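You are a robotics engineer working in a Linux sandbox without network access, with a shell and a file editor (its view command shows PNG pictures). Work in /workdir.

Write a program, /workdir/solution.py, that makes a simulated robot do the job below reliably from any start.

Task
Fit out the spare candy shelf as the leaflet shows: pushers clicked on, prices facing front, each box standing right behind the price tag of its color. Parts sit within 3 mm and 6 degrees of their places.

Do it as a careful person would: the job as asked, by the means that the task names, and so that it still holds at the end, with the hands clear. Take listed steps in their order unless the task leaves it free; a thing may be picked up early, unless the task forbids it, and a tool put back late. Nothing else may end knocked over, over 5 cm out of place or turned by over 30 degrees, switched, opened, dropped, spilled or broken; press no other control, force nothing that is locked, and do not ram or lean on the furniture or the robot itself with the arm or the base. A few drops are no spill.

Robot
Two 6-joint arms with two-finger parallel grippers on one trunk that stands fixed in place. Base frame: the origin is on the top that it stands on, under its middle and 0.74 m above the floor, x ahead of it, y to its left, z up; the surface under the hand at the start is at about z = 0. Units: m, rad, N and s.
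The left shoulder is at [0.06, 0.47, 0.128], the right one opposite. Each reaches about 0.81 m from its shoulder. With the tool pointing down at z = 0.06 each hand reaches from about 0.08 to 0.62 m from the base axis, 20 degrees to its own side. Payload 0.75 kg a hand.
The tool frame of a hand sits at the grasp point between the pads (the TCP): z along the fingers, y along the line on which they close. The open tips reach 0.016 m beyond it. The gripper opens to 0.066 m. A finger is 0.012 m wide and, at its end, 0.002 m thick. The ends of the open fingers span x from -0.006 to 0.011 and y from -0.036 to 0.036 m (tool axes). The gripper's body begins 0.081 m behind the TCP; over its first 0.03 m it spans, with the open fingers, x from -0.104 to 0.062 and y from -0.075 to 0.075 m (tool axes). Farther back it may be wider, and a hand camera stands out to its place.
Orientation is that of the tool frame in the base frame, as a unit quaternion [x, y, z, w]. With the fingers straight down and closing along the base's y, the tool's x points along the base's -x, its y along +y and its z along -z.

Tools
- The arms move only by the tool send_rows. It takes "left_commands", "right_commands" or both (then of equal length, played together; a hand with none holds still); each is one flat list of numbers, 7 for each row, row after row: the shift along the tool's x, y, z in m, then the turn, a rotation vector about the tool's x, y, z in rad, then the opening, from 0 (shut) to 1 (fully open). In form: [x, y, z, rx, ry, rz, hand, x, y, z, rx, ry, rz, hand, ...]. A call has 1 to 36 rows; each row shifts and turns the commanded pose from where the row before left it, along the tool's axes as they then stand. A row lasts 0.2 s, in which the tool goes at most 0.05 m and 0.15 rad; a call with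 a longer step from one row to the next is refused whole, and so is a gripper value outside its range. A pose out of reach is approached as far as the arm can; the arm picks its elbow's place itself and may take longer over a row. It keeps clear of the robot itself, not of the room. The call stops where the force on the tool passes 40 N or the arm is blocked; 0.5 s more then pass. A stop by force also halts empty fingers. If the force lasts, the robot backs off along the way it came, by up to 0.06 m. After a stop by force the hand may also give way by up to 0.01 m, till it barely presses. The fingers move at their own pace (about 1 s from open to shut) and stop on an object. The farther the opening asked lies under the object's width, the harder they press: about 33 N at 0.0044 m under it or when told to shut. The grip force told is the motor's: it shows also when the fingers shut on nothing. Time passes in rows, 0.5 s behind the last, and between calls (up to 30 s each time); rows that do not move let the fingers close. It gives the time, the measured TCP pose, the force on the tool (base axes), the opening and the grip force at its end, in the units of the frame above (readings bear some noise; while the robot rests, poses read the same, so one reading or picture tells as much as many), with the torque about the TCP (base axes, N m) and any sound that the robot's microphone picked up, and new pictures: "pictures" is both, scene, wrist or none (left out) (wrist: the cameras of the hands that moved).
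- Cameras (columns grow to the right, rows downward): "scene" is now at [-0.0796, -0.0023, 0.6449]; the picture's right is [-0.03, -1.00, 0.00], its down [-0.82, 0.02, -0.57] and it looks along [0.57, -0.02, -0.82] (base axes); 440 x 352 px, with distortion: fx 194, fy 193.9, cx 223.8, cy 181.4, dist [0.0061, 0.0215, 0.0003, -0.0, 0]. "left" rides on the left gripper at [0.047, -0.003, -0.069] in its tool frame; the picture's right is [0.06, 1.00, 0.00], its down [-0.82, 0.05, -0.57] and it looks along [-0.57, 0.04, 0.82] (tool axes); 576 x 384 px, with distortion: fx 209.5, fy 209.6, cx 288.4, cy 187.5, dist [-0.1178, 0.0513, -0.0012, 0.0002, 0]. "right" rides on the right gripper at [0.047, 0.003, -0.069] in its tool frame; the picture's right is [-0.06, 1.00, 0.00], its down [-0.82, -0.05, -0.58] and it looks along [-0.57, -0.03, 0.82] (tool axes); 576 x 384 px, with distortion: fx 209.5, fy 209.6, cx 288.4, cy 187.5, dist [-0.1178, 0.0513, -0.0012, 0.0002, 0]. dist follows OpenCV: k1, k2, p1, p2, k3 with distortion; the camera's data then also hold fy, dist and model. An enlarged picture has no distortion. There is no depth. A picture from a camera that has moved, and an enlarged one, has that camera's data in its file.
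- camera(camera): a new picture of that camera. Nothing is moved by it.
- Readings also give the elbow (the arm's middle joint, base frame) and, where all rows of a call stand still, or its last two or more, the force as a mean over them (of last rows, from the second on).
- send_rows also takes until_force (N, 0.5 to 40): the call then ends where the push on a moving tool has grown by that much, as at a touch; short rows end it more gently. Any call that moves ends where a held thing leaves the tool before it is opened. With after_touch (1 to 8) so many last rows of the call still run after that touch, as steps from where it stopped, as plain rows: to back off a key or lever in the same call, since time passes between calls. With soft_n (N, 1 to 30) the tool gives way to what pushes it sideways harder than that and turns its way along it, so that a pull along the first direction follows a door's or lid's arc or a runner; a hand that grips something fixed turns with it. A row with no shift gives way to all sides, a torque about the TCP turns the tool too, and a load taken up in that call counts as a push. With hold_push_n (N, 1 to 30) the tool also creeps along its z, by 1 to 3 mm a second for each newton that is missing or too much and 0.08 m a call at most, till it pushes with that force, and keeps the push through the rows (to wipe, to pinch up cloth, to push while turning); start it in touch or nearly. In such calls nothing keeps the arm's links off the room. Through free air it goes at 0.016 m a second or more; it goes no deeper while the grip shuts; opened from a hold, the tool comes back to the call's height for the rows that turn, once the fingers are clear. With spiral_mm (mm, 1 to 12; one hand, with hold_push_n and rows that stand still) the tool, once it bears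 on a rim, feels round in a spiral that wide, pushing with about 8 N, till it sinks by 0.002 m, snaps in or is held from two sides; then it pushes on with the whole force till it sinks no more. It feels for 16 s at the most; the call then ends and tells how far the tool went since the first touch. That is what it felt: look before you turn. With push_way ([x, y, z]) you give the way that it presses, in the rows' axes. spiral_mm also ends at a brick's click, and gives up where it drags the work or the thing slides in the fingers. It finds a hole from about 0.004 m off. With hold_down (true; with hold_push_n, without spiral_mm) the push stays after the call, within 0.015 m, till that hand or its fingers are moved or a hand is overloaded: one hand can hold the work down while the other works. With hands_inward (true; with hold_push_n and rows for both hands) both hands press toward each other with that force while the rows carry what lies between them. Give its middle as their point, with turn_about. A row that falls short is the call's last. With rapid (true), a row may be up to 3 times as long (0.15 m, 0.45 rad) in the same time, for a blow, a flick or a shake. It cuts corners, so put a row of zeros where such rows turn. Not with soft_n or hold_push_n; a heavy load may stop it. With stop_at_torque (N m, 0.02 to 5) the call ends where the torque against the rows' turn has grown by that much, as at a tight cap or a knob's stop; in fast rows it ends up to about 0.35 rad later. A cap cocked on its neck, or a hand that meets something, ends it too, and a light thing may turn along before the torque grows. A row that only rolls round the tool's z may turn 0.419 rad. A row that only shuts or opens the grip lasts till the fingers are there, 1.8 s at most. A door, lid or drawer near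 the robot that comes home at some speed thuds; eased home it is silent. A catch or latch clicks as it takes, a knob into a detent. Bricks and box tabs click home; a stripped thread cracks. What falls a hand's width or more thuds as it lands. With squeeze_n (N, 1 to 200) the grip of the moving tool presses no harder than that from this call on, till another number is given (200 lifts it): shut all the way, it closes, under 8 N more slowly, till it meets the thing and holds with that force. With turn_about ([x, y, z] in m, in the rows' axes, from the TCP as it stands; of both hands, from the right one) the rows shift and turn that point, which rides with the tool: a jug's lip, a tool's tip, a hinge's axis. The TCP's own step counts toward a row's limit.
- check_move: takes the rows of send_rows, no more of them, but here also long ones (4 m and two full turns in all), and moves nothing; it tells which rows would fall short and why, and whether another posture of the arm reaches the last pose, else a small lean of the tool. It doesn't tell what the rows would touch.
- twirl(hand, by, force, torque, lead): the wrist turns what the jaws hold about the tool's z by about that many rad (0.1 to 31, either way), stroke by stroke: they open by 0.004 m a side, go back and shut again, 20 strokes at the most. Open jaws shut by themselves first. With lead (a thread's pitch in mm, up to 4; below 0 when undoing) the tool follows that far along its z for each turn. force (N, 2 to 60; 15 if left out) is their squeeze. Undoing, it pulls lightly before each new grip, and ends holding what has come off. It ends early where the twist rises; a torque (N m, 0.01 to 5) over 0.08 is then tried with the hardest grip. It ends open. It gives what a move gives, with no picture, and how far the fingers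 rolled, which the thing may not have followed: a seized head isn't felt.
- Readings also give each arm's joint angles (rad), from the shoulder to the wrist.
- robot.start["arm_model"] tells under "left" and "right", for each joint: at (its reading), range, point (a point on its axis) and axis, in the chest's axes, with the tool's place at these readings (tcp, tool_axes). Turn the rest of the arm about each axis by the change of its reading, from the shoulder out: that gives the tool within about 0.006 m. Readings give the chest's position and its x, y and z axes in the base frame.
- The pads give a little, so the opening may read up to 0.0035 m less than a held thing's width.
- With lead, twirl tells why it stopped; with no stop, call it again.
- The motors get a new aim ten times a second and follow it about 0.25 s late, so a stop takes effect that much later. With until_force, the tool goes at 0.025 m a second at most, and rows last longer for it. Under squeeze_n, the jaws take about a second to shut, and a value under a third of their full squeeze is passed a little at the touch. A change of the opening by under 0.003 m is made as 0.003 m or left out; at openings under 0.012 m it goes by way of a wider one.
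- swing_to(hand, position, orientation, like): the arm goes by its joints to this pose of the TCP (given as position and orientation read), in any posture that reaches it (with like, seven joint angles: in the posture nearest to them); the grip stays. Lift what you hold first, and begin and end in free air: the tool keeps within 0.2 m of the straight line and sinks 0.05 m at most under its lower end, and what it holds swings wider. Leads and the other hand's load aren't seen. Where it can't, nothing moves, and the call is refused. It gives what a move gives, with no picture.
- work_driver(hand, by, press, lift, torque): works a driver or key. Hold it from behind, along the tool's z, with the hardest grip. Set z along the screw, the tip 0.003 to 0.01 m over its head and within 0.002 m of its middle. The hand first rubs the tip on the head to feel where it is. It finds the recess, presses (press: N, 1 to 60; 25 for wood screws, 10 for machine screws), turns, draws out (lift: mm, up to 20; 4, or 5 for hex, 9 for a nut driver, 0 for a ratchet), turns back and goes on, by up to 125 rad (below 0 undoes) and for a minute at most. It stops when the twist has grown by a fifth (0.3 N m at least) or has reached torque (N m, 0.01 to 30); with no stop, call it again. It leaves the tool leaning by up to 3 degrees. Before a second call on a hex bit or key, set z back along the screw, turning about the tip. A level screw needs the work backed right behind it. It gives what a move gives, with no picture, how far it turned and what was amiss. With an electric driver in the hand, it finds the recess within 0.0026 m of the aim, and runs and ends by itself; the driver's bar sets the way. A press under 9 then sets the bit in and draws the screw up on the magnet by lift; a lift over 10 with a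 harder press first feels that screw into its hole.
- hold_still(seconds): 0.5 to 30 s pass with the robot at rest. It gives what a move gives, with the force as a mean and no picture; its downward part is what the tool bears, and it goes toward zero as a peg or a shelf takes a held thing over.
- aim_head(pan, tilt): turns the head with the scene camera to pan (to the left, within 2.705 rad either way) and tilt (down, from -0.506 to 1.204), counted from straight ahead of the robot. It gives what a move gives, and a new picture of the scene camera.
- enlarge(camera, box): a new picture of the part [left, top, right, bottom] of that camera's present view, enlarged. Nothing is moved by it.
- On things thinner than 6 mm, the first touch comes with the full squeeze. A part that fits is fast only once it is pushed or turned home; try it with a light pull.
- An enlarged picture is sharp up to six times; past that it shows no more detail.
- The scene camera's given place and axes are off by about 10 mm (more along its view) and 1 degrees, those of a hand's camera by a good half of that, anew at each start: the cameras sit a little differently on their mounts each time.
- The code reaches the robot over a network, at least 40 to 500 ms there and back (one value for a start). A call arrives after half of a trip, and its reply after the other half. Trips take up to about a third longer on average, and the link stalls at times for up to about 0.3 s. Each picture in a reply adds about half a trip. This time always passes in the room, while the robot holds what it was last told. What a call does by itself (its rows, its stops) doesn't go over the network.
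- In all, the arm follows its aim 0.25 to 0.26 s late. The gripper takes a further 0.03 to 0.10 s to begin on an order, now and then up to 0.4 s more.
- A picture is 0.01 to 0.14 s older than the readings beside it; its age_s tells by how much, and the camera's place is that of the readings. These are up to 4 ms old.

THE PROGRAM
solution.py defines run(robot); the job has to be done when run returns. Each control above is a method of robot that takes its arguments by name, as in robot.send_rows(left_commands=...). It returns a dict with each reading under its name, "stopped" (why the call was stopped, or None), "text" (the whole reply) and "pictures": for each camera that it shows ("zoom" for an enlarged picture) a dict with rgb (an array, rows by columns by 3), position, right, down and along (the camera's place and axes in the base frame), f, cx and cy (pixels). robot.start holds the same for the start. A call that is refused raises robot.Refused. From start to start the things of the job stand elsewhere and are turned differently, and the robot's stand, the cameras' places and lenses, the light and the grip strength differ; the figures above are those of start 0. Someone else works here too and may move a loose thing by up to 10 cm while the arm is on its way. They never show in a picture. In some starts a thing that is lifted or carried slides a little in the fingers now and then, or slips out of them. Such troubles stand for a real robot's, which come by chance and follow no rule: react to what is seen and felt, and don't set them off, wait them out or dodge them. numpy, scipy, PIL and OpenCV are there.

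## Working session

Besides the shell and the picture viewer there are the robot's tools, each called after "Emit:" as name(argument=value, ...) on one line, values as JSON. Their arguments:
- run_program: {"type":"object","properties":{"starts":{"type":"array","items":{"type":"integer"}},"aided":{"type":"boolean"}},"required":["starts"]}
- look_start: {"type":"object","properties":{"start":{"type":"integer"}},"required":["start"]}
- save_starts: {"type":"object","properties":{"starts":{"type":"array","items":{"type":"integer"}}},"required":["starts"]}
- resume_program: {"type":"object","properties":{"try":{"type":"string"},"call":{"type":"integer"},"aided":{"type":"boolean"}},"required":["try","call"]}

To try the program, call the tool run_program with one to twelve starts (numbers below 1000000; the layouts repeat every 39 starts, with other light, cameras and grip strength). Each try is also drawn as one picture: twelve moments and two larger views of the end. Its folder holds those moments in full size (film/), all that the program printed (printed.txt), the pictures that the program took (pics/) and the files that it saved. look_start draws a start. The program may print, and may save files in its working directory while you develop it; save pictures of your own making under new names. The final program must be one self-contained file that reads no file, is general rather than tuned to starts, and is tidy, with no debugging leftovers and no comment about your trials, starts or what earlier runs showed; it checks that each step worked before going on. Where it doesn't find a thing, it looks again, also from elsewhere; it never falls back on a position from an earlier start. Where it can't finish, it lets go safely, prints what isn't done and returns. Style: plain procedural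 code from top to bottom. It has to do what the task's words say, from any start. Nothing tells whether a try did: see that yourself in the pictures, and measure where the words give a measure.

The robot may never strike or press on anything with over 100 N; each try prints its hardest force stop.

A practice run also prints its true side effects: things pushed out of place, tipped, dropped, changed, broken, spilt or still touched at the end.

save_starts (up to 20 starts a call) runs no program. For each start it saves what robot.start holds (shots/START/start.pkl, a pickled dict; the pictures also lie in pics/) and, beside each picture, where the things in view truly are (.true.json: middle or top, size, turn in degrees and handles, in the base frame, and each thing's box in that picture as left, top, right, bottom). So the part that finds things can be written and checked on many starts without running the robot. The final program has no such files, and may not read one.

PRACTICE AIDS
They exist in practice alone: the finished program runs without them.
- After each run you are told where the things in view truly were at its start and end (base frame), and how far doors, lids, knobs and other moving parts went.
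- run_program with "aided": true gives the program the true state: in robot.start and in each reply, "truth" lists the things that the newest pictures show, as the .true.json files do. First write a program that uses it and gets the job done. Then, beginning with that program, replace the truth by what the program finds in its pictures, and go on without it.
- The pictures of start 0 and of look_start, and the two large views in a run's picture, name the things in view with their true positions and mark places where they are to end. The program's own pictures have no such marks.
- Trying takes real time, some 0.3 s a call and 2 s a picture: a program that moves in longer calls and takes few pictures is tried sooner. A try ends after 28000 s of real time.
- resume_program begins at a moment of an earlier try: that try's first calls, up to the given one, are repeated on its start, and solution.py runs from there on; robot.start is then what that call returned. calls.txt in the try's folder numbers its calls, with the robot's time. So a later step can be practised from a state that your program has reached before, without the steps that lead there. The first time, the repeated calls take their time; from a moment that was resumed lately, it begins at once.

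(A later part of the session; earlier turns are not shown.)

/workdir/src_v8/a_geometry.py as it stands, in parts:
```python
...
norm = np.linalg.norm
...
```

```bash
cd /workdir && wc -l solution.py && python3 -c "import ast;ast.parse(open('solution.py').read());print('ok')" && grep -n "open(\|imwrite\|pickle\|truth" solution.py | head; ls runs | tail -5; sed -n 1,80p solution.py
```

```text
1903 solution.py
ok
027_start182
028_start163
028_start172
028_start176
028_start182
"""Fits out the spare candy shelf: dividers, pushers, price tags and boxes, in the leaflet's order.

Poses are 4 x 4 matrices in a world frame that lies on the table, close to the robot's base frame.
"""
import itertools

import cv2
import numpy as np
from scipy.optimize import least_squares
from scipy.spatial import ConvexHull
from scipy.spatial.transform import Rotation

MM = 0.001
DEG = np.pi / 180
X, Y, Z = np.eye(3)
inv = np.linalg.inv
norm = np.linalg.norm


# ---------------------------------------------------------------- poses

def shift(x=0.0, y=0.0, z=0.0):
    T = np.eye(4)
    T[:3, 3] = x, y, z
    return T


def turn(axis, angle):
    """Turn about the axis 0, 1 or 2; many angles give many poses."""
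    i, j = (axis + 1) % 3, (axis + 2) % 3
    T = np.tile(np.eye(4), np.shape(angle) + (1, 1))
    T[..., i, i] = T[..., j, j] = np.cos(angle)
    T[..., j, i] = np.sin(angle)
    T[..., i, j] = -np.sin(angle)
    return T


def frame(rotation, position=(0, 0, 0)):
    T = shift(*position)
    T[:3, :3] = rotation
    return T


def from_step(step):
    """Pose from a shift and a rotation vector."""
    return frame(cv2.Rodrigues(np.array(step[3:], float))[0], step[:3])


def to_step(T):
    return np.r_[T[:3, 3], Rotation.from_matrix(T[:3, :3]).as_rotvec()]


def apply(T, points):
    return np.asarray(points) @ np.swapaxes(T[..., :3, :3], -1, -2) + T[..., None, :3, 3]


def unit(v):
    return v / np.maximum(norm(v, axis=-1, keepdims=True), 1e-12)


def spread(shifts, turns):
    """Six tolerances from millimetres and degrees."""
    return np.r_[np.ones(3) * shifts * MM, np.ones(3) * turns * DEG]


def adjoint(T):
    """Carries a small step from the frame T to the frame that T is given in."""
    R = T[:3, :3]
    return np.block([[R, np.cross(T[:3, 3], R.T).T], [np.zeros((3, 3)), R]])


# ---------------------------------------------------------------- arm kinematics

HANDS = ('left', 'right')
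OTHER = {'left': 'right', 'right': 'left'}
SIDE = {'left': 1, 'right': -1}
SHOULDER = {hand: np.array([0.06, 0.47 * SIDE[hand], 0.128]) for hand in HANDS}
UPPER_ARM, FOREARM, TOOL = 0.30594, 0.3, 0.1998
JOINT_LOW = np.array([-2.9, -1.55, 0.3, -2.95, 0.25, -2.95])
JOINT_HIGH = np.array([2.9, 1.38, 2.8, 2.95, 2.14, 2.95])
```

Emit:
run_program(starts=[183,184,185,186,187,188,189,190,191,192,193,194])

```text
start 183: the program ran to its end; ended at 1240 s after 842 calls; force stops 0; side effects: none; picture: runs/029_start183/film.png
truly, at the start (base frame, m): lane divider middle [0.37, 0.353, 0.033], turned -100.0 degrees; lane divider middle [0.36, 0.299, 0.033], turned -100.0 degrees; red price tag middle [0.439, -0.293, 0.023], turned -111.0 degrees; raisin box middle [0.344, -0.351, 0.05], turned -36.0 degrees; green price tag middle [0.274, -0.231, 0.023], turned -111.0 degrees; mint box middle [0.401, -0.391, 0.05], turned -111.0 degrees; yellow price tag middle [0.357, -0.262, 0.023], turned -111.0 degrees; fruit chew box middle [0.237, -0.329, 0.05], turned -111.0 degrees; lane pusher middle [0.257, 0.237, 0.036], turned -100.0 degrees; lane pusher middle [0.344, 0.221, 0.036], turned -100.0 degrees; lane pusher middle [0.43, 0.205, 0.036], turned -100.0 degrees; spare candy shelf middle [0.346, -0.024, 0.03], turned -97.0 degrees; divider tray middle [0.356, 0.274, 0.009], turned -100.0 degrees; candy tray middle [0.337, -0.313, 0.007], turned -111.0 degrees; candy shelf leaflet middle [0.615, 0.246, 0.133], turned -97.0 degrees
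truly, at the end (base frame, m): lane divider middle [0.345, 0.017, 0.034], turned 83.0 degrees; lane divider middle [0.336, -0.063, 0.034], turned 83.0 degrees; red price tag middle [0.244, 0.07, 0.027], turned -97.0 degrees; raisin box middle [0.265, 0.067, 0.051], turned 85.0 degrees; green price tag middle [0.235, -0.01, 0.027], turned -96.0 degrees; mint box middle [0.255, -0.012, 0.051], turned -97.0 degrees; yellow price tag middle [0.225, -0.09, 0.027], turned -97.0 degrees; fruit chew box middle [0.245, -0.094, 0.051], turned -96.0 degrees; lane pusher middle [0.389, -0.11, 0.041], turned -96.0 degrees; lane pusher middle [0.399, -0.029, 0.041], turned -97.0 degrees; lane pusher middle [0.408, 0.051, 0.041], turned -96.0 degrees; candy tray middle [0.336, -0.313, 0.007], turned -111.0 degrees; divider tray middle [0.356, 0.275, 0.009], turned -101.0 degrees
The shelf is fitted out.

start 184: the program ran to its end; ended at 1311 s after 774 calls; force stops 0; side effects: none; picture: runs/029_start184/film.png
truly, at the start (base frame, m): lane divider middle [0.347, 0.311, 0.033], turned -97.0 degrees; lane divider middle [0.34, 0.256, 0.033], turned -97.0 degrees; red price tag middle [0.49, -0.252, 0.023], turned -90.0 degrees; raisin box middle [0.382, -0.332, 0.05], turned 147.0 degrees; green price tag middle [0.314, -0.252, 0.023], turned -90.0 degrees; mint box middle [0.49, -0.357, 0.05], turned -90.0 degrees; yellow price tag middle [0.402, -0.252, 0.023], turned -90.0 degrees; fruit chew box middle [0.314, -0.357, 0.05], turned -90.0 degrees; lane pusher middle [0.241, 0.188, 0.036], turned -97.0 degrees; lane pusher middle [0.328, 0.177, 0.036], turned -97.0 degrees; lane pusher middle [0.391, 0.159, 0.022], turned -169.0 degrees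; spare candy shelf middle [0.384, -0.048, 0.03], turned -86.0 degrees; divider tray middle [0.337, 0.232, 0.009], turned -97.0 degrees; candy tray middle [0.402, -0.307, 0.007], turned -90.0 degrees; candy shelf leaflet middle [0.599, 0.266, 0.133], turned -86.0 degrees
truly, at the end (base frame, m): lane divider middle [0.375, -0.008, 0.034], turned 94.0 degrees; lane divider middle [0.38, -0.089, 0.034], turned -86.0 degrees; red price tag middle [0.265, 0.026, 0.027], turned -86.0 degrees; raisin box middle [0.286, 0.026, 0.051], turned 94.0 degrees; green price tag middle [0.271, -0.055, 0.027], turned -86.0 degrees; mint box middle [0.293, -0.055, 0.051], turned 93.0 degrees; yellow price tag middle [0.276, -0.136, 0.027], turned -87.0 degrees; fruit chew box middle [0.297, -0.135, 0.051], turned -86.0 degrees; lane pusher middle [0.436, -0.045, 0.041], turned -86.0 degrees; lane pusher middle [0.431, 0.036, 0.041], turned -87.0 degrees; lane pusher middle [0.441, -0.126, 0.041], turned -86.0 degrees; candy tray middle [0.402, -0.307, 0.007], turned -90.0 degrees; divider tray middle [0.337, 0.231, 0.009], turned -97.0 degrees
The shelf is fitted out.

start 185: the program ran to its end; ended at 1346 s after 880 calls; force stops 0; side effects: none; picture: runs/029_start185/film.png
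truly, at the start (base frame, m): lane divider middle [0.287, 0.301, 0.033], turned -89.0 degrees; lane divider middle [0.289, 0.246, 0.033], turned -89.0 degrees; red price tag middle [0.446, -0.35, 0.023], turned -97.0 degrees; raisin box middle [0.327, -0.429, 0.05], turned -176.0 degrees; green price tag middle [0.271, -0.328, 0.023], turned -97.0 degrees; mint box middle [0.433, -0.454, 0.05], turned -97.0 degrees; yellow price tag middle [0.358, -0.339, 0.023], turned -97.0 degrees; fruit chew box middle [0.258, -0.432, 0.05], turned -97.0 degrees; lane pusher middle [0.201, 0.164, 0.036], turned -89.0 degrees; lane pusher middle [0.262, 0.169, 0.022], turned 179.0 degrees; lane pusher middle [0.377, 0.168, 0.036], turned -89.0 degrees; spare candy shelf middle [0.315, -0.065, 0.03], turned -89.0 degrees; divider tray middle [0.289, 0.221, 0.009], turned -89.0 degrees; candy shelf leaflet middle [0.545, 0.238, 0.133], turned -89.0 degrees; candy tray middle [0.352, -0.394, 0.007], turned -97.0 degrees
truly, at the end (base frame, m): lane divider middle [0.309, -0.109, 0.034], turned -89.0 degrees; lane divider middle [0.307, -0.028, 0.034], turned 92.0 degrees; red price tag middle [0.2, 0.011, 0.027], turned -89.0 degrees; raisin box middle [0.221, 0.01, 0.051], turned -89.0 degrees; green price tag middle [0.202, -0.071, 0.027], turned -89.0 degrees; mint box middle [0.223, -0.07, 0.051], turned 90.0 degrees; yellow price tag middle [0.203, -0.152, 0.027], turned -89.0 degrees; fruit chew box middle [0.225, -0.152, 0.051], turned -89.0 degrees; lane pusher middle [0.367, -0.067, 0.041], turned -88.0 degrees; lane pusher middle [0.369, -0.148, 0.041], turned -89.0 degrees; lane pusher middle [0.365, 0.014, 0.041], turned -89.0 degrees; candy tray middle [0.35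, -0.394, 0.007], turned -97.0 degrees; divider tray middle [0.289, 0.222, 0.009], turned -89.0 degrees
The shelf is fitted out.

start 186: the program ran to its end; ended at 1230 s after 802 calls; force stops 0; side effects: none; picture: runs/029_start186/film.png
truly, at the start (base frame, m): lane divider middle [0.323, 0.389, 0.033], turned -87.0 degrees; lane divider middle [0.327, 0.334, 0.033], turned -87.0 degrees; red price tag middle [0.526, -0.233, 0.023], turned -99.0 degrees; raisin box middle [0.413, -0.346, 0.05], turned -99.0 degrees; green price tag middle [0.352, -0.205, 0.023], turned -99.0 degrees; mint box middle [0.509, -0.337, 0.05], turned -99.0 degrees; yellow price tag middle [0.439, -0.219, 0.023], turned -99.0 degrees; fruit chew box middle [0.336, -0.309, 0.05], turned -99.0 degrees; lane pusher middle [0.241, 0.25, 0.022], turned 112.0 degrees; lane pusher middle [0.334, 0.273, 0.022], turned 111.0 degrees; lane pusher middle [0.417, 0.259, 0.036], turned -87.0 degrees; divider tray middle [0.328, 0.309, 0.009], turned -87.0 degrees; spare candy shelf middle [0.37, 0.018, 0.03], turned -85.0 degrees; candy shelf leaflet middle [0.576, 0.339, 0.133], turned -85.0 degrees; candy tray middle [0.431, -0.273, 0.007], turned -99.0 degrees
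truly, at the end (base frame, m): lane divider middle [0.368, -0.023, 0.034], turned 95.0 degrees; lane divider middle [0.361, 0.058, 0.034], turned 95.0 degrees; red price tag middle [0.251, 0.088, 0.027], turned -84.0 degrees; raisin box middle [0.272, 0.089, 0.051], turned -83.0 degrees; green price tag middle [0.258, 0.008, 0.027], turned -85.0 degrees; mint box middle [0.278, 0.01, 0.051], turned -85.0 degrees; yellow price tag middle [0.266, -0.073, 0.027], turned -85.0 degrees; fruit chew box middle [0.286, -0.071, 0.051], turned -85.0 degrees; lane pusher middle [0.43, -0.058, 0.041], turned -84.0 degrees; lane pusher middle [0.423, 0.023, 0.041], turned -85.0 degrees; lane pusher middle [0.415, 0.104, 0.041], turned -85.0 degrees; divider tray middle [0.328, 0.309, 0.009], turned -87.0 degrees; candy tray middle [0.43, -0.273, 0.007], turned -99.0 degrees; candy shelf leaflet middle [0.576, 0.339, 0.133], turned -85.0 degrees
The shelf is fitted out.

start 187: the program ran to its end; ended at 1436 s after 873 calls; force stops 0; side effects: none; picture: runs/029_start187/film.png
truly, at the start (base frame, m): lane divider middle [0.353, 0.372, 0.033], turned -97.0 degrees; lane divider middle [0.346, 0.317, 0.033], turned -97.0 degrees; red price tag middle [0.436, -0.189, 0.023], turned -73.0 degrees; raisin box middle [0.384, -0.315, 0.05], turned -73.0 degrees; green price tag middle [0.268, -0.241, 0.023], turned -73.0 degrees; mint box middle [0.456, -0.266, 0.05], turned -88.0 degrees; yellow price tag middle [0.352, -0.215, 0.023], turned -73.0 degrees; fruit chew box middle [0.305, -0.322, 0.05], turned -162.0 degrees; lane pusher middle [0.24, 0.254, 0.022], turned -175.0 degrees; lane pusher middle [0.334, 0.238, 0.036], turned -97.0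 degrees; lane pusher middle [0.421, 0.227, 0.036], turned -97.0 degrees; spare candy shelf middle [0.361, 0.027, 0.03], turned -92.0 degrees; candy tray middle [0.369, -0.268, 0.007], turned -73.0 degrees; divider tray middle [0.343, 0.292, 0.009], turned -97.0 degrees; candy shelf leaflet middle [0.604, 0.321, 0.133], turned -92.0 degrees
truly, at the end (base frame, m): lane divider middle [0.353, -0.013, 0.034], turned 88.0 degrees; lane divider middle [0.356, 0.068, 0.034], turned 88.0 degrees; red price tag middle [0.25, 0.112, 0.027], turned -92.0 degrees; raisin box middle [0.271, 0.111, 0.051], turned -92.0 degrees; green price tag middle [0.248, 0.031, 0.027], turned -92.0 degrees; mint box middle [0.27, 0.03, 0.051], turned -92.0 degrees; yellow price tag middle [0.245, -0.05, 0.027], turned -92.0 degrees; fruit chew box middle [0.266, -0.051, 0.051], turned -92.0 degrees; lane pusher middle [0.415, 0.107, 0.041], turned -92.0 degrees; lane pusher middle [0.411, -0.055, 0.041], turned -92.0 degrees; lane pusher middle [0.413, 0.026, 0.041], turned -92.0 degrees; divider tray middle [0.343, 0.295, 0.009], turned -97.0 degrees; candy tray middle [0.368, -0.268, 0.007], turned -73.0 degrees
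Trying again: the left arm stopped: the divider slipped out
Trying again: the pusher is not where it was
The shelf is fitted out.

start 188: the program ran to its end; ended at 1364 s after 818 calls; force stops 0; side effects: none; picture: runs/029_start188/film.png
truly, at the start (base frame, m): lane divider middle [0.329, 0.338, 0.033], turned -94.0 degrees; lane divider middle [0.325, 0.283, 0.033], turned -94.0 degrees; red price tag middle [0.431, -0.314, 0.023], turned -72.0 degrees; raisin box middle [0.378, -0.471, 0.05], turned -128.0 degrees; green price tag middle [0.264, -0.368, 0.023], turned -72.0 degrees; mint box middle [0.464, -0.414, 0.05], turned -72.0 degrees; yellow price tag middle [0.348, -0.341, 0.023], turned -72.0 degrees; fruit chew box middle [0.296, -0.468, 0.05], turned -72.0 degrees; lane pusher middle [0.22, 0.192, 0.022], turned -6.0 degrees; lane pusher middle [0.317, 0.204, 0.036], turned -94.0 degrees; lane pusher middle [0.39, 0.183, 0.022], turned -109.0 degrees; divider tray middle [0.323, 0.258, 0.009], turned -94.0 degrees; spare candy shelf middle [0.348, -0.07, 0.03], turned -90.0 degrees; candy shelf leaflet middle [0.581, 0.232, 0.133], turned -90.0 degrees; candy tray middle [0.365, -0.393, 0.007], turned -72.0 degrees
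truly, at the end (base frame, m): lane divider middle [0.342, -0.029, 0.034], turned 90.0 degrees; lane divider middle [0.342, -0.11, 0.034], turned -90.0 degrees; red price tag middle [0.235, 0.01, 0.027], turned -89.0 degrees; raisin box middle [0.255, 0.011, 0.051], turned -90.0 degrees; green price tag middle [0.234, -0.07, 0.027], turned -90.0 degrees; mint box middle [0.256, -0.072, 0.051], turned -89.0 degrees; yellow price tag middle [0.235, -0.151, 0.027], turned -90.0 degrees; fruit chew box middle [0.257, -0.15, 0.051], turned 91.0 degrees; lane pusher middle [0.401, -0.15, 0.041], turned -90.0 degrees; lane pusher middle [0.4, 0.012, 0.041], turned -90.0 degrees; lane pusher middle [0.401, -0.069, 0.041], turned -89.0 degrees; candy tray middle [0.365, -0.393, 0.007], turned -72.0 degrees; divider tray middle [0.323, 0.258, 0.009], turned -94.0 degrees
The shelf is fitted out.

start 189: the program ran to its end; ended at 1250 s after 772 calls; force stops 0; side effects: none; picture: runs/029_start189/film.png
truly, at the start (base frame, m): lane divider middle [0.344, 0.338, 0.033], turned -101.0 degrees; lane divider middle [0.334, 0.284, 0.033], turned -101.0 degrees; red price tag middle [0.354, -0.238, 0.023], turned -101.0 degrees; raisin box middle [0.247, -0.323, 0.05], turned -101.0 degrees; green price tag middle [0.181, -0.203, 0.023], turned -101.0 degrees; mint box middle [0.35, -0.338, 0.05], turned 23.0 degrees; yellow price tag middle [0.267, -0.22, 0.023], turned -101.0 degrees; fruit chew box middle [0.161, -0.306, 0.05], turned -101.0 degrees; lane pusher middle [0.23, 0.222, 0.036], turned -101.0 degrees; lane pusher middle [0.317, 0.206, 0.036], turned -101.0 degrees; lane pusher middle [0.407, 0.173, 0.022], turned 167.0 degrees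; divider tray middle [0.329, 0.259, 0.009], turned -101.0 degrees; spare candy shelf middle [0.288, -0.006, 0.03], turned -103.0 degrees; candy shelf leaflet middle [0.582, 0.236, 0.133], turned -103.0 degrees; candy tray middle [0.257, -0.274, 0.007], turned -101.0 degrees
truly, at the end (base frame, m): lane divider middle [0.273, -0.044, 0.034], turned 77.0 degrees; lane divider middle [0.291, 0.035, 0.034], turned 77.0 degrees; red price tag middle [0.195, 0.098, 0.027], turned -103.0 degrees; raisin box middle [0.216, 0.092, 0.051], turned -101.0 degrees; green price tag middle [0.177, 0.018, 0.027], turned -102.0 degrees; mint box middle [0.197, 0.014, 0.051], turned 77.0 degrees; yellow price tag middle [0.16, -0.061, 0.027], turned -102.0 degrees; fruit chew box middle [0.18, -0.065, 0.051], turned -101.0 degrees; lane pusher middle [0.339, -0.017, 0.041], turned -103.0 degrees; lane pusher middle [0.356, 0.062, 0.041], turned -103.0 degrees; lane pusher middle [0.321, -0.096, 0.041], turned -102.0 degrees; candy tray middle [0.256, -0.274, 0.007], turned -101.0 degrees; divider tray middle [0.329, 0.258, 0.009], turned -101.0 degrees
The shelf is fitted out.

start 190: the program ran to its end; ended at 1566 s after 822 calls; force stops 0; side effects: none; picture: runs/029_start190/film.png
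truly, at the start (base frame, m): lane divider middle [0.391, 0.374, 0.033], turned -100.0 degrees; lane divider middle [0.382, 0.319, 0.033], turned -100.0 degrees; red price tag middle [0.42, -0.227, 0.023], turned -90.0 degrees; raisin box middle [0.332, -0.332, 0.05], turned -90.0 degrees; green price tag middle [0.244, -0.227, 0.023], turned -90.0 degrees; mint box middle [0.42, -0.332, 0.05], turned -90.0 degrees; yellow price tag middle [0.332, -0.227, 0.023], turned -90.0 degrees; fruit chew box middle [0.244, -0.332, 0.05], turned -90.0 degrees; lane pusher middle [0.274, 0.28, 0.022], turned 154.0 degrees; lane pusher middle [0.366, 0.241, 0.036], turned -100.0 degrees; lane pusher middle [0.453, 0.226, 0.036], turned -100.0 degrees; spare candy shelf middle [0.357, 0.027, 0.03], turned -102.0 degrees; divider tray middle [0.377, 0.295, 0.009], turned -100.0 degrees; candy tray middle [0.332, -0.282, 0.007], turned -90.0 degrees; candy shelf leaflet middle [0.647, 0.274, 0.133], turned -102.0 degrees
truly, at the end (base frame, m): lane divider middle [0.342, -0.011, 0.034], turned 78.0 degrees; lane divider middle [0.359, 0.068, 0.034], turned -102.0 degrees; red price tag middle [0.262, 0.129, 0.027], turned -102.0 degrees; raisin box middle [0.283, 0.126, 0.051], turned -100.0 degrees; green price tag middle [0.246, 0.05, 0.027], turned -101.0 degrees; mint box middle [0.267, 0.046, 0.051], turned -103.0 degrees; yellow price tag middle [0.229, -0.03, 0.027], turned -101.0 degrees; fruit chew box middle [0.25, -0.034, 0.051], turned -102.0 degrees; lane pusher middle [0.392, -0.063, 0.041], turned -101.0 degrees; lane pusher middle [0.408, 0.017, 0.041], turned -102.0 degrees; lane pusher middle [0.424, 0.096, 0.041], turned -101.0 degrees; candy tray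 middle [0.33, -0.282, 0.007], turned -90.0 degrees; divider tray middle [0.377, 0.291, 0.009], turned -99.0 degrees
The shelf is fitted out.

start 191: the program ran to its end; ended at 1202 s after 857 calls; force stops 0; side effects: none; picture: runs/029_start191/film.png
truly, at the start (base frame, m): lane divider middle [0.213, 0.331, 0.033], turned -78.0 degrees; lane divider middle [0.224, 0.277, 0.033], turned -78.0 degrees; red price tag middle [0.459, -0.226, 0.023], turned -71.0 degrees; raisin box middle [0.406, -0.369, 0.05], turned -155.0 degrees; green price tag middle [0.292, -0.283, 0.023], turned -71.0 degrees; mint box middle [0.493, -0.325, 0.05], turned -71.0 degrees; yellow price tag middle [0.375, -0.254, 0.023], turned -71.0 degrees; fruit chew box middle [0.326, -0.382, 0.05], turned -71.0 degrees; lane pusher middle [0.14, 0.169, 0.022], turned -164.0 degrees; lane pusher middle [0.223, 0.18, 0.022], turned -167.0 degrees; lane pusher middle [0.302, 0.195, 0.022], turned -68.0 degrees; candy tray middle [0.393, -0.306, 0.007], turned -71.0 degrees; spare candy shelf middle [0.299, 0.002, 0.03], turned -78.0 degrees; candy shelf leaflet middle [0.467, 0.344, 0.133], turned -78.0 degrees; divider tray middle [0.229, 0.252, 0.009], turned -78.0 degrees
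truly, at the end (base frame, m): lane divider middle [0.303, -0.042, 0.034], turned 101.0 degrees; lane divider middle [0.287, 0.038, 0.034], turned 101.0 degrees; red price tag middle [0.173, 0.057, 0.027], turned -79.0 degrees; raisin box middle [0.195, 0.061, 0.051], turned -78.0 degrees; green price tag middle [0.19, -0.022, 0.027], turned -78.0 degrees; mint box middle [0.212, -0.019, 0.051], turned -79.0 degrees; yellow price tag middle [0.206, -0.102, 0.027], turned -78.0 degrees; fruit chew box middle [0.227, -0.098, 0.051], turned 101.0 degrees; lane pusher middle [0.368, -0.07, 0.041], turned -79.0 degrees; lane pusher middle [0.352, 0.01, 0.041], turned -78.0 degrees; lane pusher middle [0.336, 0.089, 0.041], turned -79.0 degrees; divider tray middle [0.229, 0.254, 0.009], turned -78.0 degrees; candy tray middle [0.393, -0.306, 0.007], turned -71.0 degrees; candy shelf leaflet middle [0.467, 0.344, 0.133], turned -78.0 degrees
The shelf is fitted out.

start 192: the program ran to its end; ended at 1371 s after 926 calls; force stops 0; side effects: none; picture: runs/029_start192/film.png
truly, at the start (base frame, m): lane divider middle [0.289, 0.304, 0.033], turned -81.0 degrees; lane divider middle [0.297, 0.25, 0.033], turned -81.0 degrees; red price tag middle [0.468, -0.227, 0.023], turned -83.0 degrees; raisin box middle [0.393, -0.342, 0.05], turned -83.0 degrees; green price tag middle [0.293, -0.249, 0.023], turned -83.0 degrees; mint box middle [0.491, -0.341, 0.05], turned 14.0 degrees; yellow price tag middle [0.38, -0.238, 0.023], turned -83.0 degrees; fruit chew box middle [0.328, -0.366, 0.05], turned 49.0 degrees; lane pusher middle [0.221, 0.157, 0.036], turned -81.0 degrees; lane pusher middle [0.308, 0.171, 0.036], turned -81.0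 degrees; lane pusher middle [0.393, 0.165, 0.022], turned -91.0 degrees; spare candy shelf middle [0.358, -0.026, 0.03], turned -81.0 degrees; candy tray middle [0.387, -0.293, 0.007], turned -83.0 degrees; divider tray middle [0.301, 0.225, 0.009], turned -81.0 degrees; candy shelf leaflet middle [0.543, 0.307, 0.133], turned -81.0 degrees
truly, at the end (base frame, m): lane divider middle [0.358, -0.064, 0.034], turned -81.0 degrees; lane divider middle [0.345, 0.015, 0.034], turned 99.0 degrees; red price tag middle [0.232, 0.038, 0.027], turned -81.0 degrees; raisin box middle [0.254, 0.043, 0.051], turned 99.0 degrees; green price tag middle [0.246, -0.042, 0.027], turned -81.0 degrees; mint box middle [0.267, -0.038, 0.051], turned 100.0 degrees; yellow price tag middle [0.259, -0.121, 0.027], turned -81.0 degrees; fruit chew box middle [0.279, -0.119, 0.051], turned 99.0 degrees; lane pusher middle [0.409, -0.015, 0.041], turned -81.0 degrees; lane pusher middle [0.396, 0.065, 0.041], turned -81.0 degrees; lane pusher middle [0.422, -0.095, 0.041], turned -81.0 degrees; divider tray middle [0.301, 0.225, 0.009], turned -81.0 degrees; candy tray middle [0.386, -0.293, 0.007], turned -83.0 degrees; candy shelf leaflet middle [0.543, 0.307, 0.133], turned -81.0 degrees
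The shelf is fitted out.

start 193: the program ran to its end; ended at 1126 s after 792 calls; force stops 0; side effects: none; picture: runs/029_start193/film.png
truly, at the start (base frame, m): lane divider middle [0.353, 0.364, 0.033], turned -81.0 degrees; lane divider middle [0.361, 0.309, 0.033], turned -81.0 degrees; red price tag middle [0.492, -0.301, 0.023], turned -97.0 degrees; raisin box middle [0.392, -0.395, 0.05], turned -97.0 degrees; green price tag middle [0.317, -0.281, 0.023], turned -97.0 degrees; mint box middle [0.48, -0.405, 0.05], turned -97.0 degrees; yellow price tag middle [0.404, -0.291, 0.023], turned -97.0 degrees; fruit chew box middle [0.305, -0.385, 0.05], turned -97.0 degrees; lane pusher middle [0.285, 0.217, 0.036], turned -81.0 degrees; lane pusher middle [0.372, 0.23, 0.036], turned -81.0 degrees; lane pusher middle [0.459, 0.243, 0.036], turned -81.0 degrees; spare candy shelf middle [0.379, -0.028, 0.03], turned -93.0 degrees; divider tray middle [0.365, 0.284, 0.009], turned -81.0 degrees; candy tray middle [0.398, -0.346, 0.007], turned -97.0 degrees; candy shelf leaflet middle [0.63, 0.26, 0.133], turned -93.0 degrees
truly, at the end (base frame, m): lane divider middle [0.37, -0.067, 0.034], turned 87.0 degrees; lane divider middle [0.375, 0.014, 0.034], turned 87.0 degrees; red price tag middle [0.27, 0.061, 0.027], turned -93.0 degrees; raisin box middle [0.292, 0.059, 0.051], turned -91.0 degrees; green price tag middle [0.266, -0.02, 0.027], turned -93.0 degrees; mint box middle [0.287, -0.021, 0.051], turned 88.0 degrees; yellow price tag middle [0.262, -0.102, 0.027], turned -93.0 degrees; fruit chew box middle [0.282, -0.102, 0.051], turned -93.0 degrees; lane pusher middle [0.426, -0.11, 0.041], turned -92.0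 degrees; lane pusher middle [0.431, -0.029, 0.041], turned -94.0 degrees; lane pusher middle [0.435, 0.052, 0.041], turned -93.0 degrees; candy tray middle [0.396, -0.346, 0.007], turned -96.0 degrees; divider tray middle [0.365, 0.284, 0.009], turned -81.0 degrees
The shelf is fitted out.

start 194: the program ran to its end; ended at 1250 s after 790 calls; force stops 0; side effects: none; picture: runs/029_start194/film.png
truly, at the start (base frame, m): lane divider middle [0.337, 0.337, 0.033], turned -95.0 degrees; lane divider middle [0.333, 0.282, 0.033], turned -95.0 degrees; red price tag middle [0.418, -0.253, 0.023], turned -89.0 degrees; raisin box middle [0.34, -0.376, 0.05], turned -43.0 degrees; green price tag middle [0.242, -0.257, 0.023], turned -89.0 degrees; mint box middle [0.421, -0.358, 0.05], turned -89.0 degrees; yellow price tag middle [0.33, -0.255, 0.023], turned -89.0 degrees; fruit chew box middle [0.252, -0.368, 0.05], turned 86.0 degrees; lane pusher middle [0.236, 0.21, 0.036], turned -95.0 degrees; lane pusher middle [0.324, 0.203, 0.036], turned -95.0 degrees; lane pusher middle [0.412, 0.196, 0.036], turned -95.0 degrees; spare candy shelf middle [0.328, -0.024, 0.03], turned -94.0 degrees; candy tray middle [0.331, -0.31, 0.007], turned -89.0 degrees; divider tray middle [0.331, 0.257, 0.009], turned -95.0 degrees; candy shelf leaflet middle [0.581, 0.26, 0.133], turned -94.0 degrees
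truly, at the end (base frame, m): lane divider middle [0.319, -0.064, 0.034], turned 86.0 degrees; lane divider middle [0.324, 0.017, 0.034], turned 86.0 degrees; red price tag middle [0.219, 0.063, 0.027], turned -94.0 degrees; raisin box middle [0.242, 0.063, 0.051], turned 88.0 degrees; green price tag middle [0.215, -0.017, 0.027], turned -93.0 degrees; mint box middle [0.235, -0.019, 0.051], turned 86.0 degrees; yellow price tag middle [0.21, -0.097, 0.027], turned -94.0 degrees; fruit chew box middle [0.23, -0.1, 0.051], turned 86.0 degrees; lane pusher middle [0.38, -0.028, 0.041], turned -94.0 degrees; lane pusher middle [0.375, -0.108, 0.041], turned -94.0 degrees; lane pusher middle [0.385, 0.053, 0.041], turned -94.0 degrees; candy tray middle [0.331, -0.31, 0.007], turned -89.0 degrees; divider tray middle [0.331, 0.259, 0.009], turned -95.0 degrees
Trying again: the pusher is not where it was
The shelf is fitted out.
```

```bash
cd /workdir && ls runs/029_start183 runs/029_start183/film && cat runs/029_start187/printed.txt && cat dev/ends.py && for d in runs/029_*; do echo $d: $(cat $d/printed.txt | tr '\n' '|'); done
```

```text
runs/029_start183:
calls.txt
film
film.png
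pics
printed.txt
solution.py

runs/029_start183/film:
00_0s.png
01_56s.png
02_94s.png
03_142s.png
04_220s.png
05_307s.png
06_388s.png
07_537s.png
08_746s.png
09_968s.png
10_1076s.png
11_1240s.png
Trying again: the left arm stopped: the divider slipped out
Trying again: the pusher is not where it was
The shelf is fitted out.
import sys, glob, pickle, numpy as np, cv2
from PIL import Image
run=sys.argv[1]; ims=[]
for d in sorted(glob.glob(f'runs/{run}_start*')):
    f=sorted(glob.glob(d+'/pics/*zoom*.png'),key=lambda s:int(s.split('/')[-1].split('_')[0]))
    # the last take_stock: shelf view, shelf view, six table tiles
    im=np.array(Image.open(f[-7]).convert('RGB').resize((440,351)))
    cv2.putText(im,d.split('start')[1],(5,25),0,0.9,(255,0,255),2)
    ims.append(im)
c=min(4,len(ims))
while len(ims)%c: ims.append(ims[0]*0)
Image.fromarray(np.vstack([np.hstack(ims[i:i+c]) for i in range(0,len(ims),c)])).save('/tmp/ends.png')
runs/029_start183: The shelf is fitted out.|
runs/029_start184: The shelf is fitted out.|
runs/029_start185: The shelf is fitted out.|
runs/029_start186: The shelf is fitted out.|
runs/029_start187: Trying again: the left arm stopped: the divider slipped out|Trying again: the pusher is not where it was|The shelf is fitted out.|
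runs/029_start188: The shelf is fitted out.|
runs/029_start189: The shelf is fitted out.|
runs/029_start190: The shelf is fitted out.|
runs/029_start191: The shelf is fitted out.|
runs/029_start192: The shelf is fitted out.|
runs/029_start193: The shelf is fitted out.|
runs/029_start194: Trying again: the pusher is not where it was|The shelf is fitted out.|
```

```bash
cd /workdir && cat > /tmp/chk029.py <<'E'
import numpy as np
# shelf (x,y,turn); dividers; tags r,g,y; boxes r,g,y; pushers  -- copied from the run's reply
D={
183:((.346,-.024,-97),[(.345,.017,83),(.336,-.063,83)],[(.244,.07,-97),(.235,-.01,-96),(.225,-.09,-97)],[(.265,.067,85),(.255,-.012,-97),(.245,-.094,-96)],[(.389,-.11,-96),(.399,-.029,-97),(.408,.051,-96)]),
184:((.384,-.048,-86),[(.375,-.008,94),(.38,-.089,-86)],[(.265,.026,-86),(.271,-.055,-86),(.276,-.136,-87)],[(.286,.026,94),(.293,-.055,93),(.297,-.135,-86)],[(.436,-.045,-86),(.431,.036,-87),(.441,-.126,-86)]),
185:((.315,-.065,-89),[(.309,-.109,-89),(.307,-.028,92)],[(.2,.011,-89),(.202,-.071,-89),(.203,-.152,-89)],[(.221,.01,-89),(.223,-.07,90),(.225,-.152,-89)],[(.367,-.067,-88),(.369,-.148,-89),(.365,.014,-89)]),
186:((.37,.018,-85),[(.368,-.023,95),(.361,.058,95)],[(.251,.088,-84),(.258,.008,-85),(.266,-.073,-85)],[(.272,.089,-83),(.278,.01,-85),(.286,-.071,-85)],[(.43,-.058,-84),(.423,.023,-85),(.415,.104,-85)]),
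187:((.361,.027,-92),[(.353,-.013,88),(.356,.068,88)],[(.25,.112,-92),(.248,.031,-92),(.245,-.05,-92)],[(.271,.111,-92),(.27,.03,-92),(.266,-.051,-92)],[(.415,.107,-92),(.411,-.055,-92),(.413,.026,-92)]),
188:((.348,-.07,-90),[(.342,-.029,90),(.342,-.11,-90)],[(.235,.01,-89),(.234,-.07,-90),(.235,-.151,-90)],[(.255,.011,-90),(.256,-.072,-89),(.257,-.15,91)],[(.401,-.15,-90),(.4,.012,-90),(.401,-.069,-89)]),
189:((.288,-.006,-103),[(.273,-.044,77),(.291,.035,77)],[(.195,.098,-103),(.177,.018,-102),(.16,-.061,-102)],[(.216,.092,-101),(.197,.014,77),(.18,-.065,-101)],[(.339,-.017,-103),(.356,.062,-103),(.321,-.096,-102)]),
190:((.357,.027,-102),[(.342,-.011,78),(.359,.068,-102)],[(.262,.129,-102),(.246,.05,-101),(.229,-.03,-101)],[(.283,.126,-100),(.267,.046,-103),(.25,-.034,-102)],[(.392,-.063,-101),(.408,.017,-102),(.424,.096,-101)]),
191:((.299,.002,-78),[(.303,-.042,101),(.287,.038,101)],[(.173,.057,-79),(.19,-.022,-78),(.206,-.102,-78)],[(.195,.061,-78),(.212,-.019,-79),(.227,-.098,101)],[(.368,-.07,-79),(.352,.01,-78),(.336,.089,-79)]),
192:((.358,-.026,-81),[(.358,-.064,-81),(.345,.015,99)],[(.232,.038,-81),(.246,-.042,-81),(.259,-.121,-81)],[(.254,.043,99),(.267,-.038,100),(.279,-.119,99)],[(.409,-.015,-81),(.396,.065,-81),(.422,-.095,-81)]),
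193:((.379,-.028,-93),[(.37,-.067,87),(.375,.014,87)],[(.27,.061,-93),(.266,-.02,-93),(.262,-.102,-93)],[(.292,.059,-91),(.287,-.021,88),(.282,-.102,-93)],[(.426,-.11,-92),(.431,-.029,-94),(.435,.052,-93)]),
194:((.328,-.024,-94),[(.319,-.064,86),(.324,.017,86)],[(.219,.063,-94),(.215,-.017,-93),(.21,-.097,-94)],[(.242,.063,88),(.235,-.019,86),(.23,-.1,86)],[(.38,-.028,-94),(.375,-.108,-94),(.385,.053,-94)]),
}
from scipy.optimize import least_squares
for s,(sh,dv,tg,bx,pu) in D.items():
    dv=sorted(dv,key=lambda p:-p[1]); pu=sorted(pu,key=lambda p:-p[1])
    P=np.array(dv+tg+pu)[:,:2]*1000
    M=np.array([(-6.5,40.5),(-6.5,-40.5)]+[(-113.5,y) for y in(81,0,-81)]+[(52.2,y) for y in(81,0,-81)])
    def loc(p,Q):
        a=p[2];R=np.array([[np.cos(a),-np.sin(a)],[np.sin(a),np.cos(a)]]);return (Q-p[:2])@R
    p0=np.array([sh[0]*1000,sh[1]*1000,np.radians(sh[2]+90)])
    p=least_squares(lambda p:(loc(p,P)-M).ravel(),p0).x
    e=np.linalg.norm(loc(p,P)-M,axis=1)
    B=loc(p,np.array(bx)[:,:2]*1000)-np.array([(-113.5+21.6,y) for y in(81,0,-81)])
    t=np.degrees(p[2])-90
    a1=max(abs((q[2]-t+90)%180-90) for q in dv+bx); a2=max(abs((q[2]-t+180)%360-180) for q in tg+pu)
    print(s,'shelf moved %.1f mm %.1f deg'%(np.linalg.norm(p[:2]-p0[:2]),np.degrees(p[2]-p0[2])),'| parts max %.1f mm'%e.max(),'| boxes',np.round(np.linalg.norm(B,axis=1),1),'| turn max %.1f'%max(a1,a2))
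E
python3 /tmp/chk029.py
```

```text
183 shelf moved 1.2 mm 0.3 deg | parts max 0.7 mm | boxes [0.9 1.  1.6] | turn max 1.7
184 shelf moved 0.1 mm -0.4 deg | parts max 0.7 mm | boxes [1.6 1.4 0.4] | turn max 0.6
185 shelf moved 3.2 mm 0.3 deg | parts max 0.8 mm | boxes [0.8 0.2 0.8] | turn max 1.3
186 shelf moved 1.0 mm 0.3 deg | parts max 0.6 mm | boxes [1.3 1.5 1. ] | turn max 1.7
187 shelf moved 0.5 mm 0.3 deg | parts max 0.6 mm | boxes [0.6 0.9 0.8] | turn max 0.3
188 shelf moved 0.6 mm 0.3 deg | parts max 1.0 mm | boxes [1. 2. 1.] | turn max 0.7
189 shelf moved 0.1 mm 0.6 deg | parts max 0.7 mm | boxes [1.  1.3 0.9] | turn max 1.4
190 shelf moved 0.2 mm 0.5 deg | parts max 0.6 mm | boxes [1.2 0.6 0.6] | turn max 1.5
191 shelf moved 3.2 mm -0.7 deg | parts max 0.9 mm | boxes [0.  1.2 0.3] | turn max 0.7
192 shelf moved 2.6 mm 0.3 deg | parts max 0.7 mm | boxes [1.4 0.3 1.4] | turn max 0.7
193 shelf moved 1.6 mm -0.0 deg | parts max 1.0 mm | boxes [0.6 0.6 1. ] | turn max 2.0
194 shelf moved 0.2 mm 0.4 deg | parts max 1.0 mm | boxes [1.  1.3 1.4] | turn max 1.6
```

```bash
cd /workdir && cmp solution.py runs/029_start194/solution.py && echo same && python3 dev/ends.py 029 && ls -la /tmp/ends.png
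```

```text
same
-rw-r--r-- 1 agent agent 2545578 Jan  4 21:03 /tmp/ends.png
```

View /workdir/runs/029_start187/film.png

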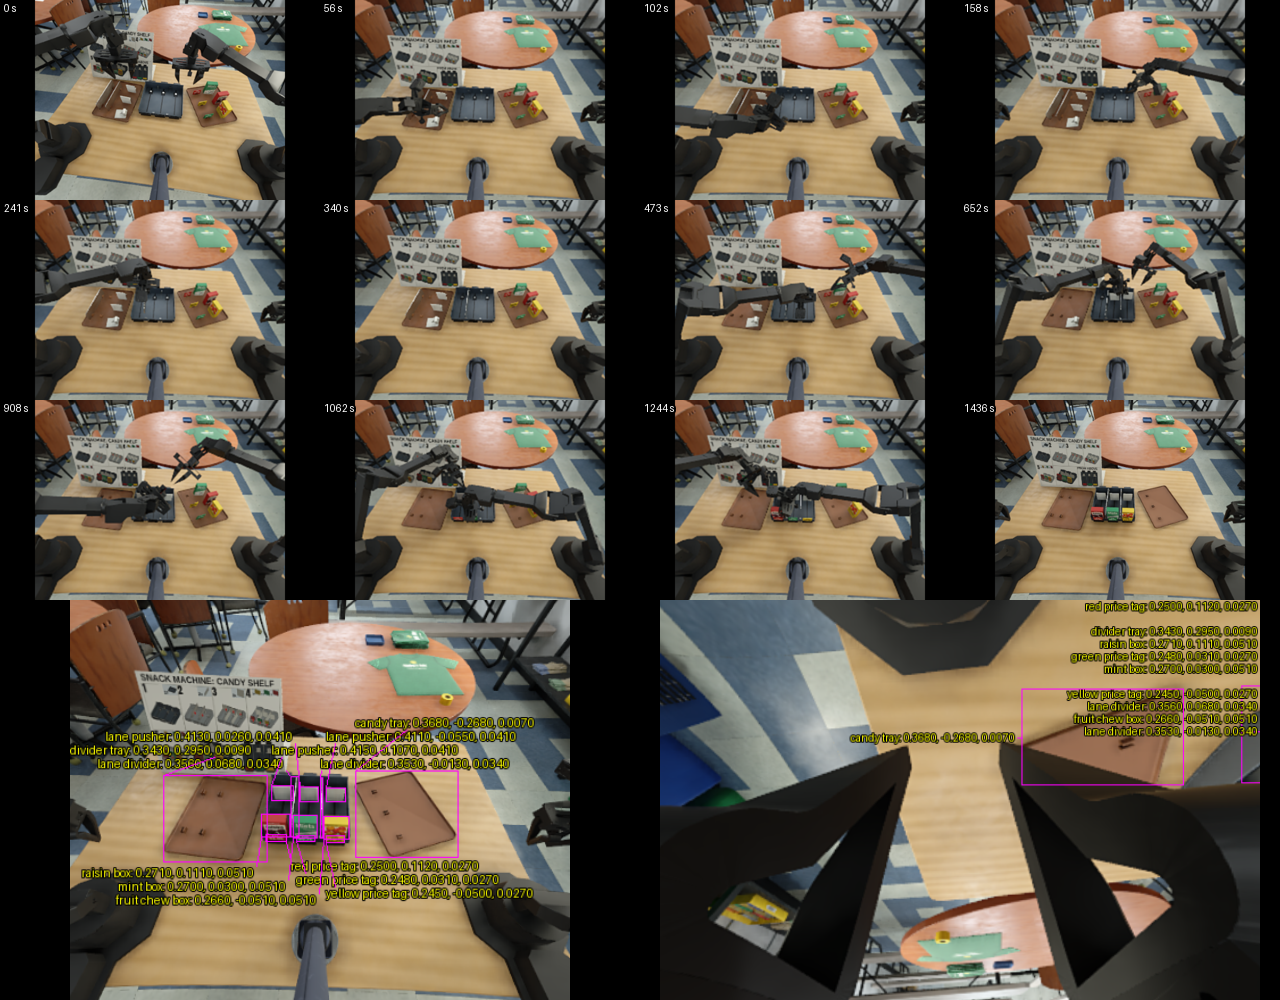

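View /tmp/ends.png

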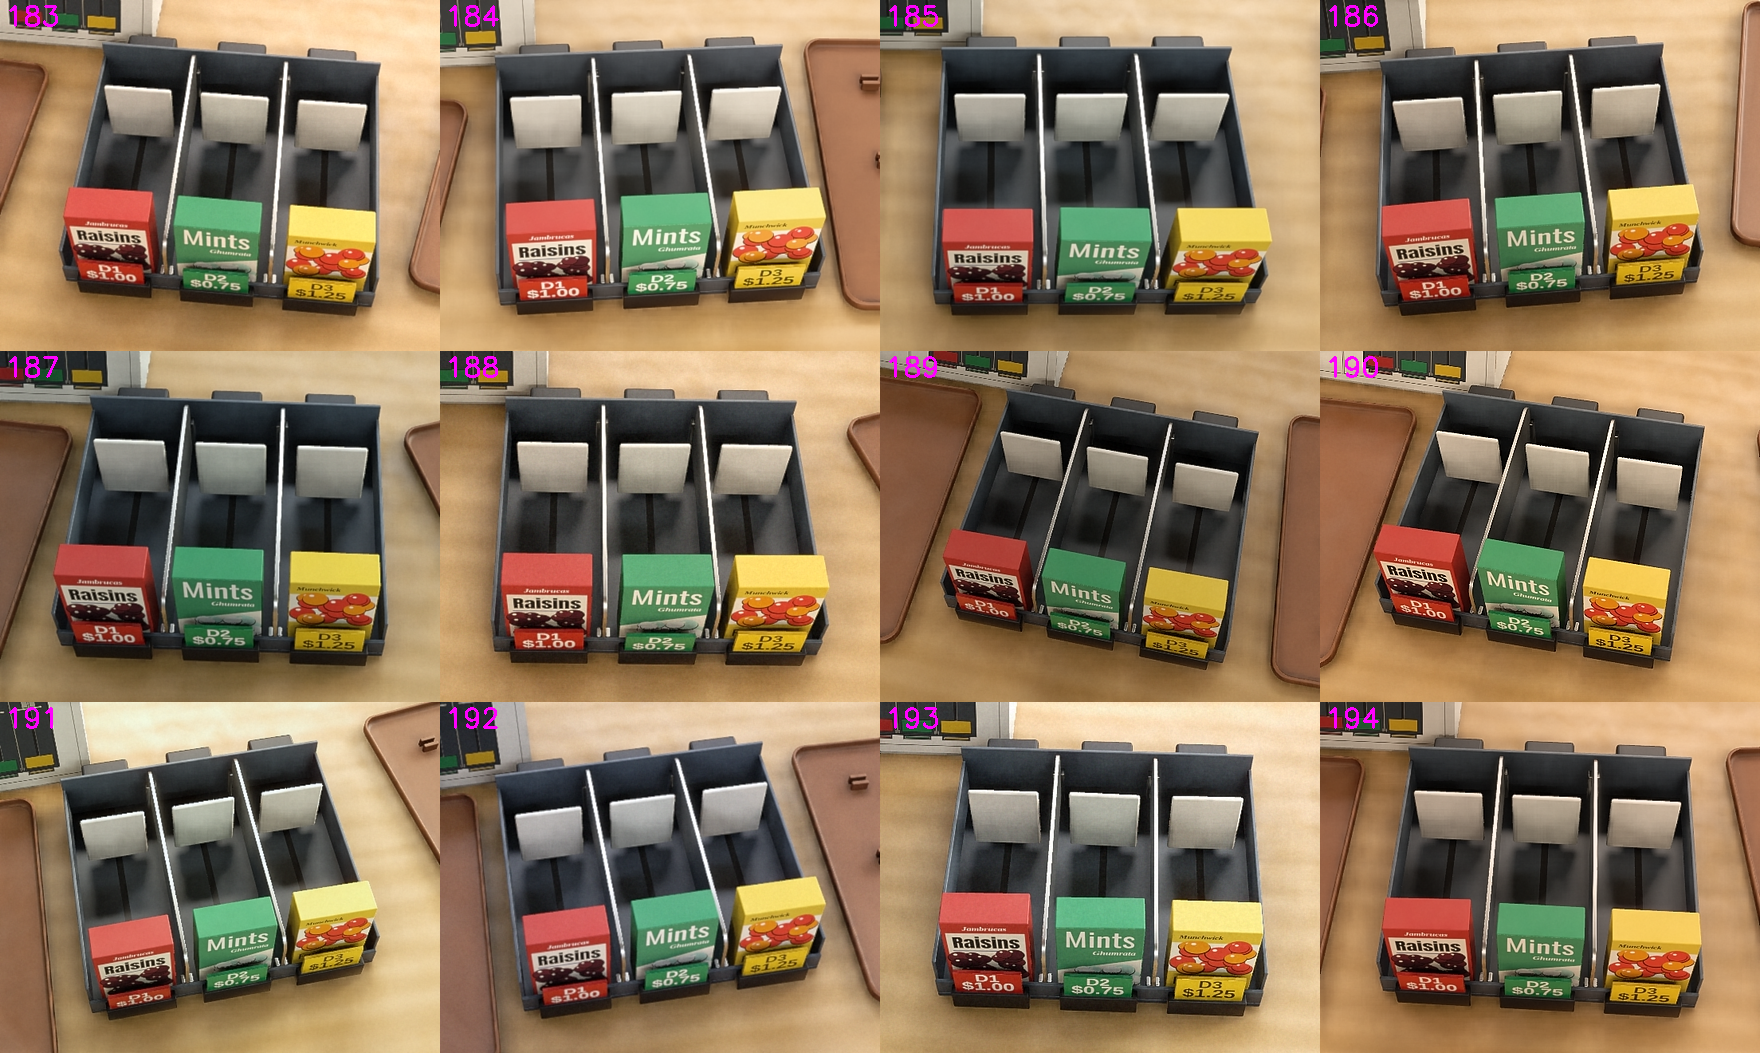

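```bash
cd /workdir && head -5 runs/029_start187/calls.txt; for d in runs/029_*; do echo $d $(grep -ci "slip" $d/calls.txt) $(grep -ci "thud" $d/calls.txt) $(grep -ci "click" $d/calls.txt) $(grep -ci "blocked" $d/calls.txt); done
```

```text
1 3.6 s send_rows
2 8.2 s send_rows
3 9.4 s aim_head
4 9.8 s enlarge
5 10.1 s enlarge
runs/029_start183 0 0 0 0
runs/029_start184 0 0 0 0
runs/029_start185 0 0 0 0
runs/029_start186 0 0 0 0
runs/029_start187 0 0 0 0
runs/029_start188 0 0 0 0
runs/029_start189 0 0 0 0
runs/029_start190 0 0 0 0
runs/029_start191 0 0 0 0
runs/029_start192 0 0 0 0
runs/029_start193 0 0 0 0
runs/029_start194 0 0 0 0
```

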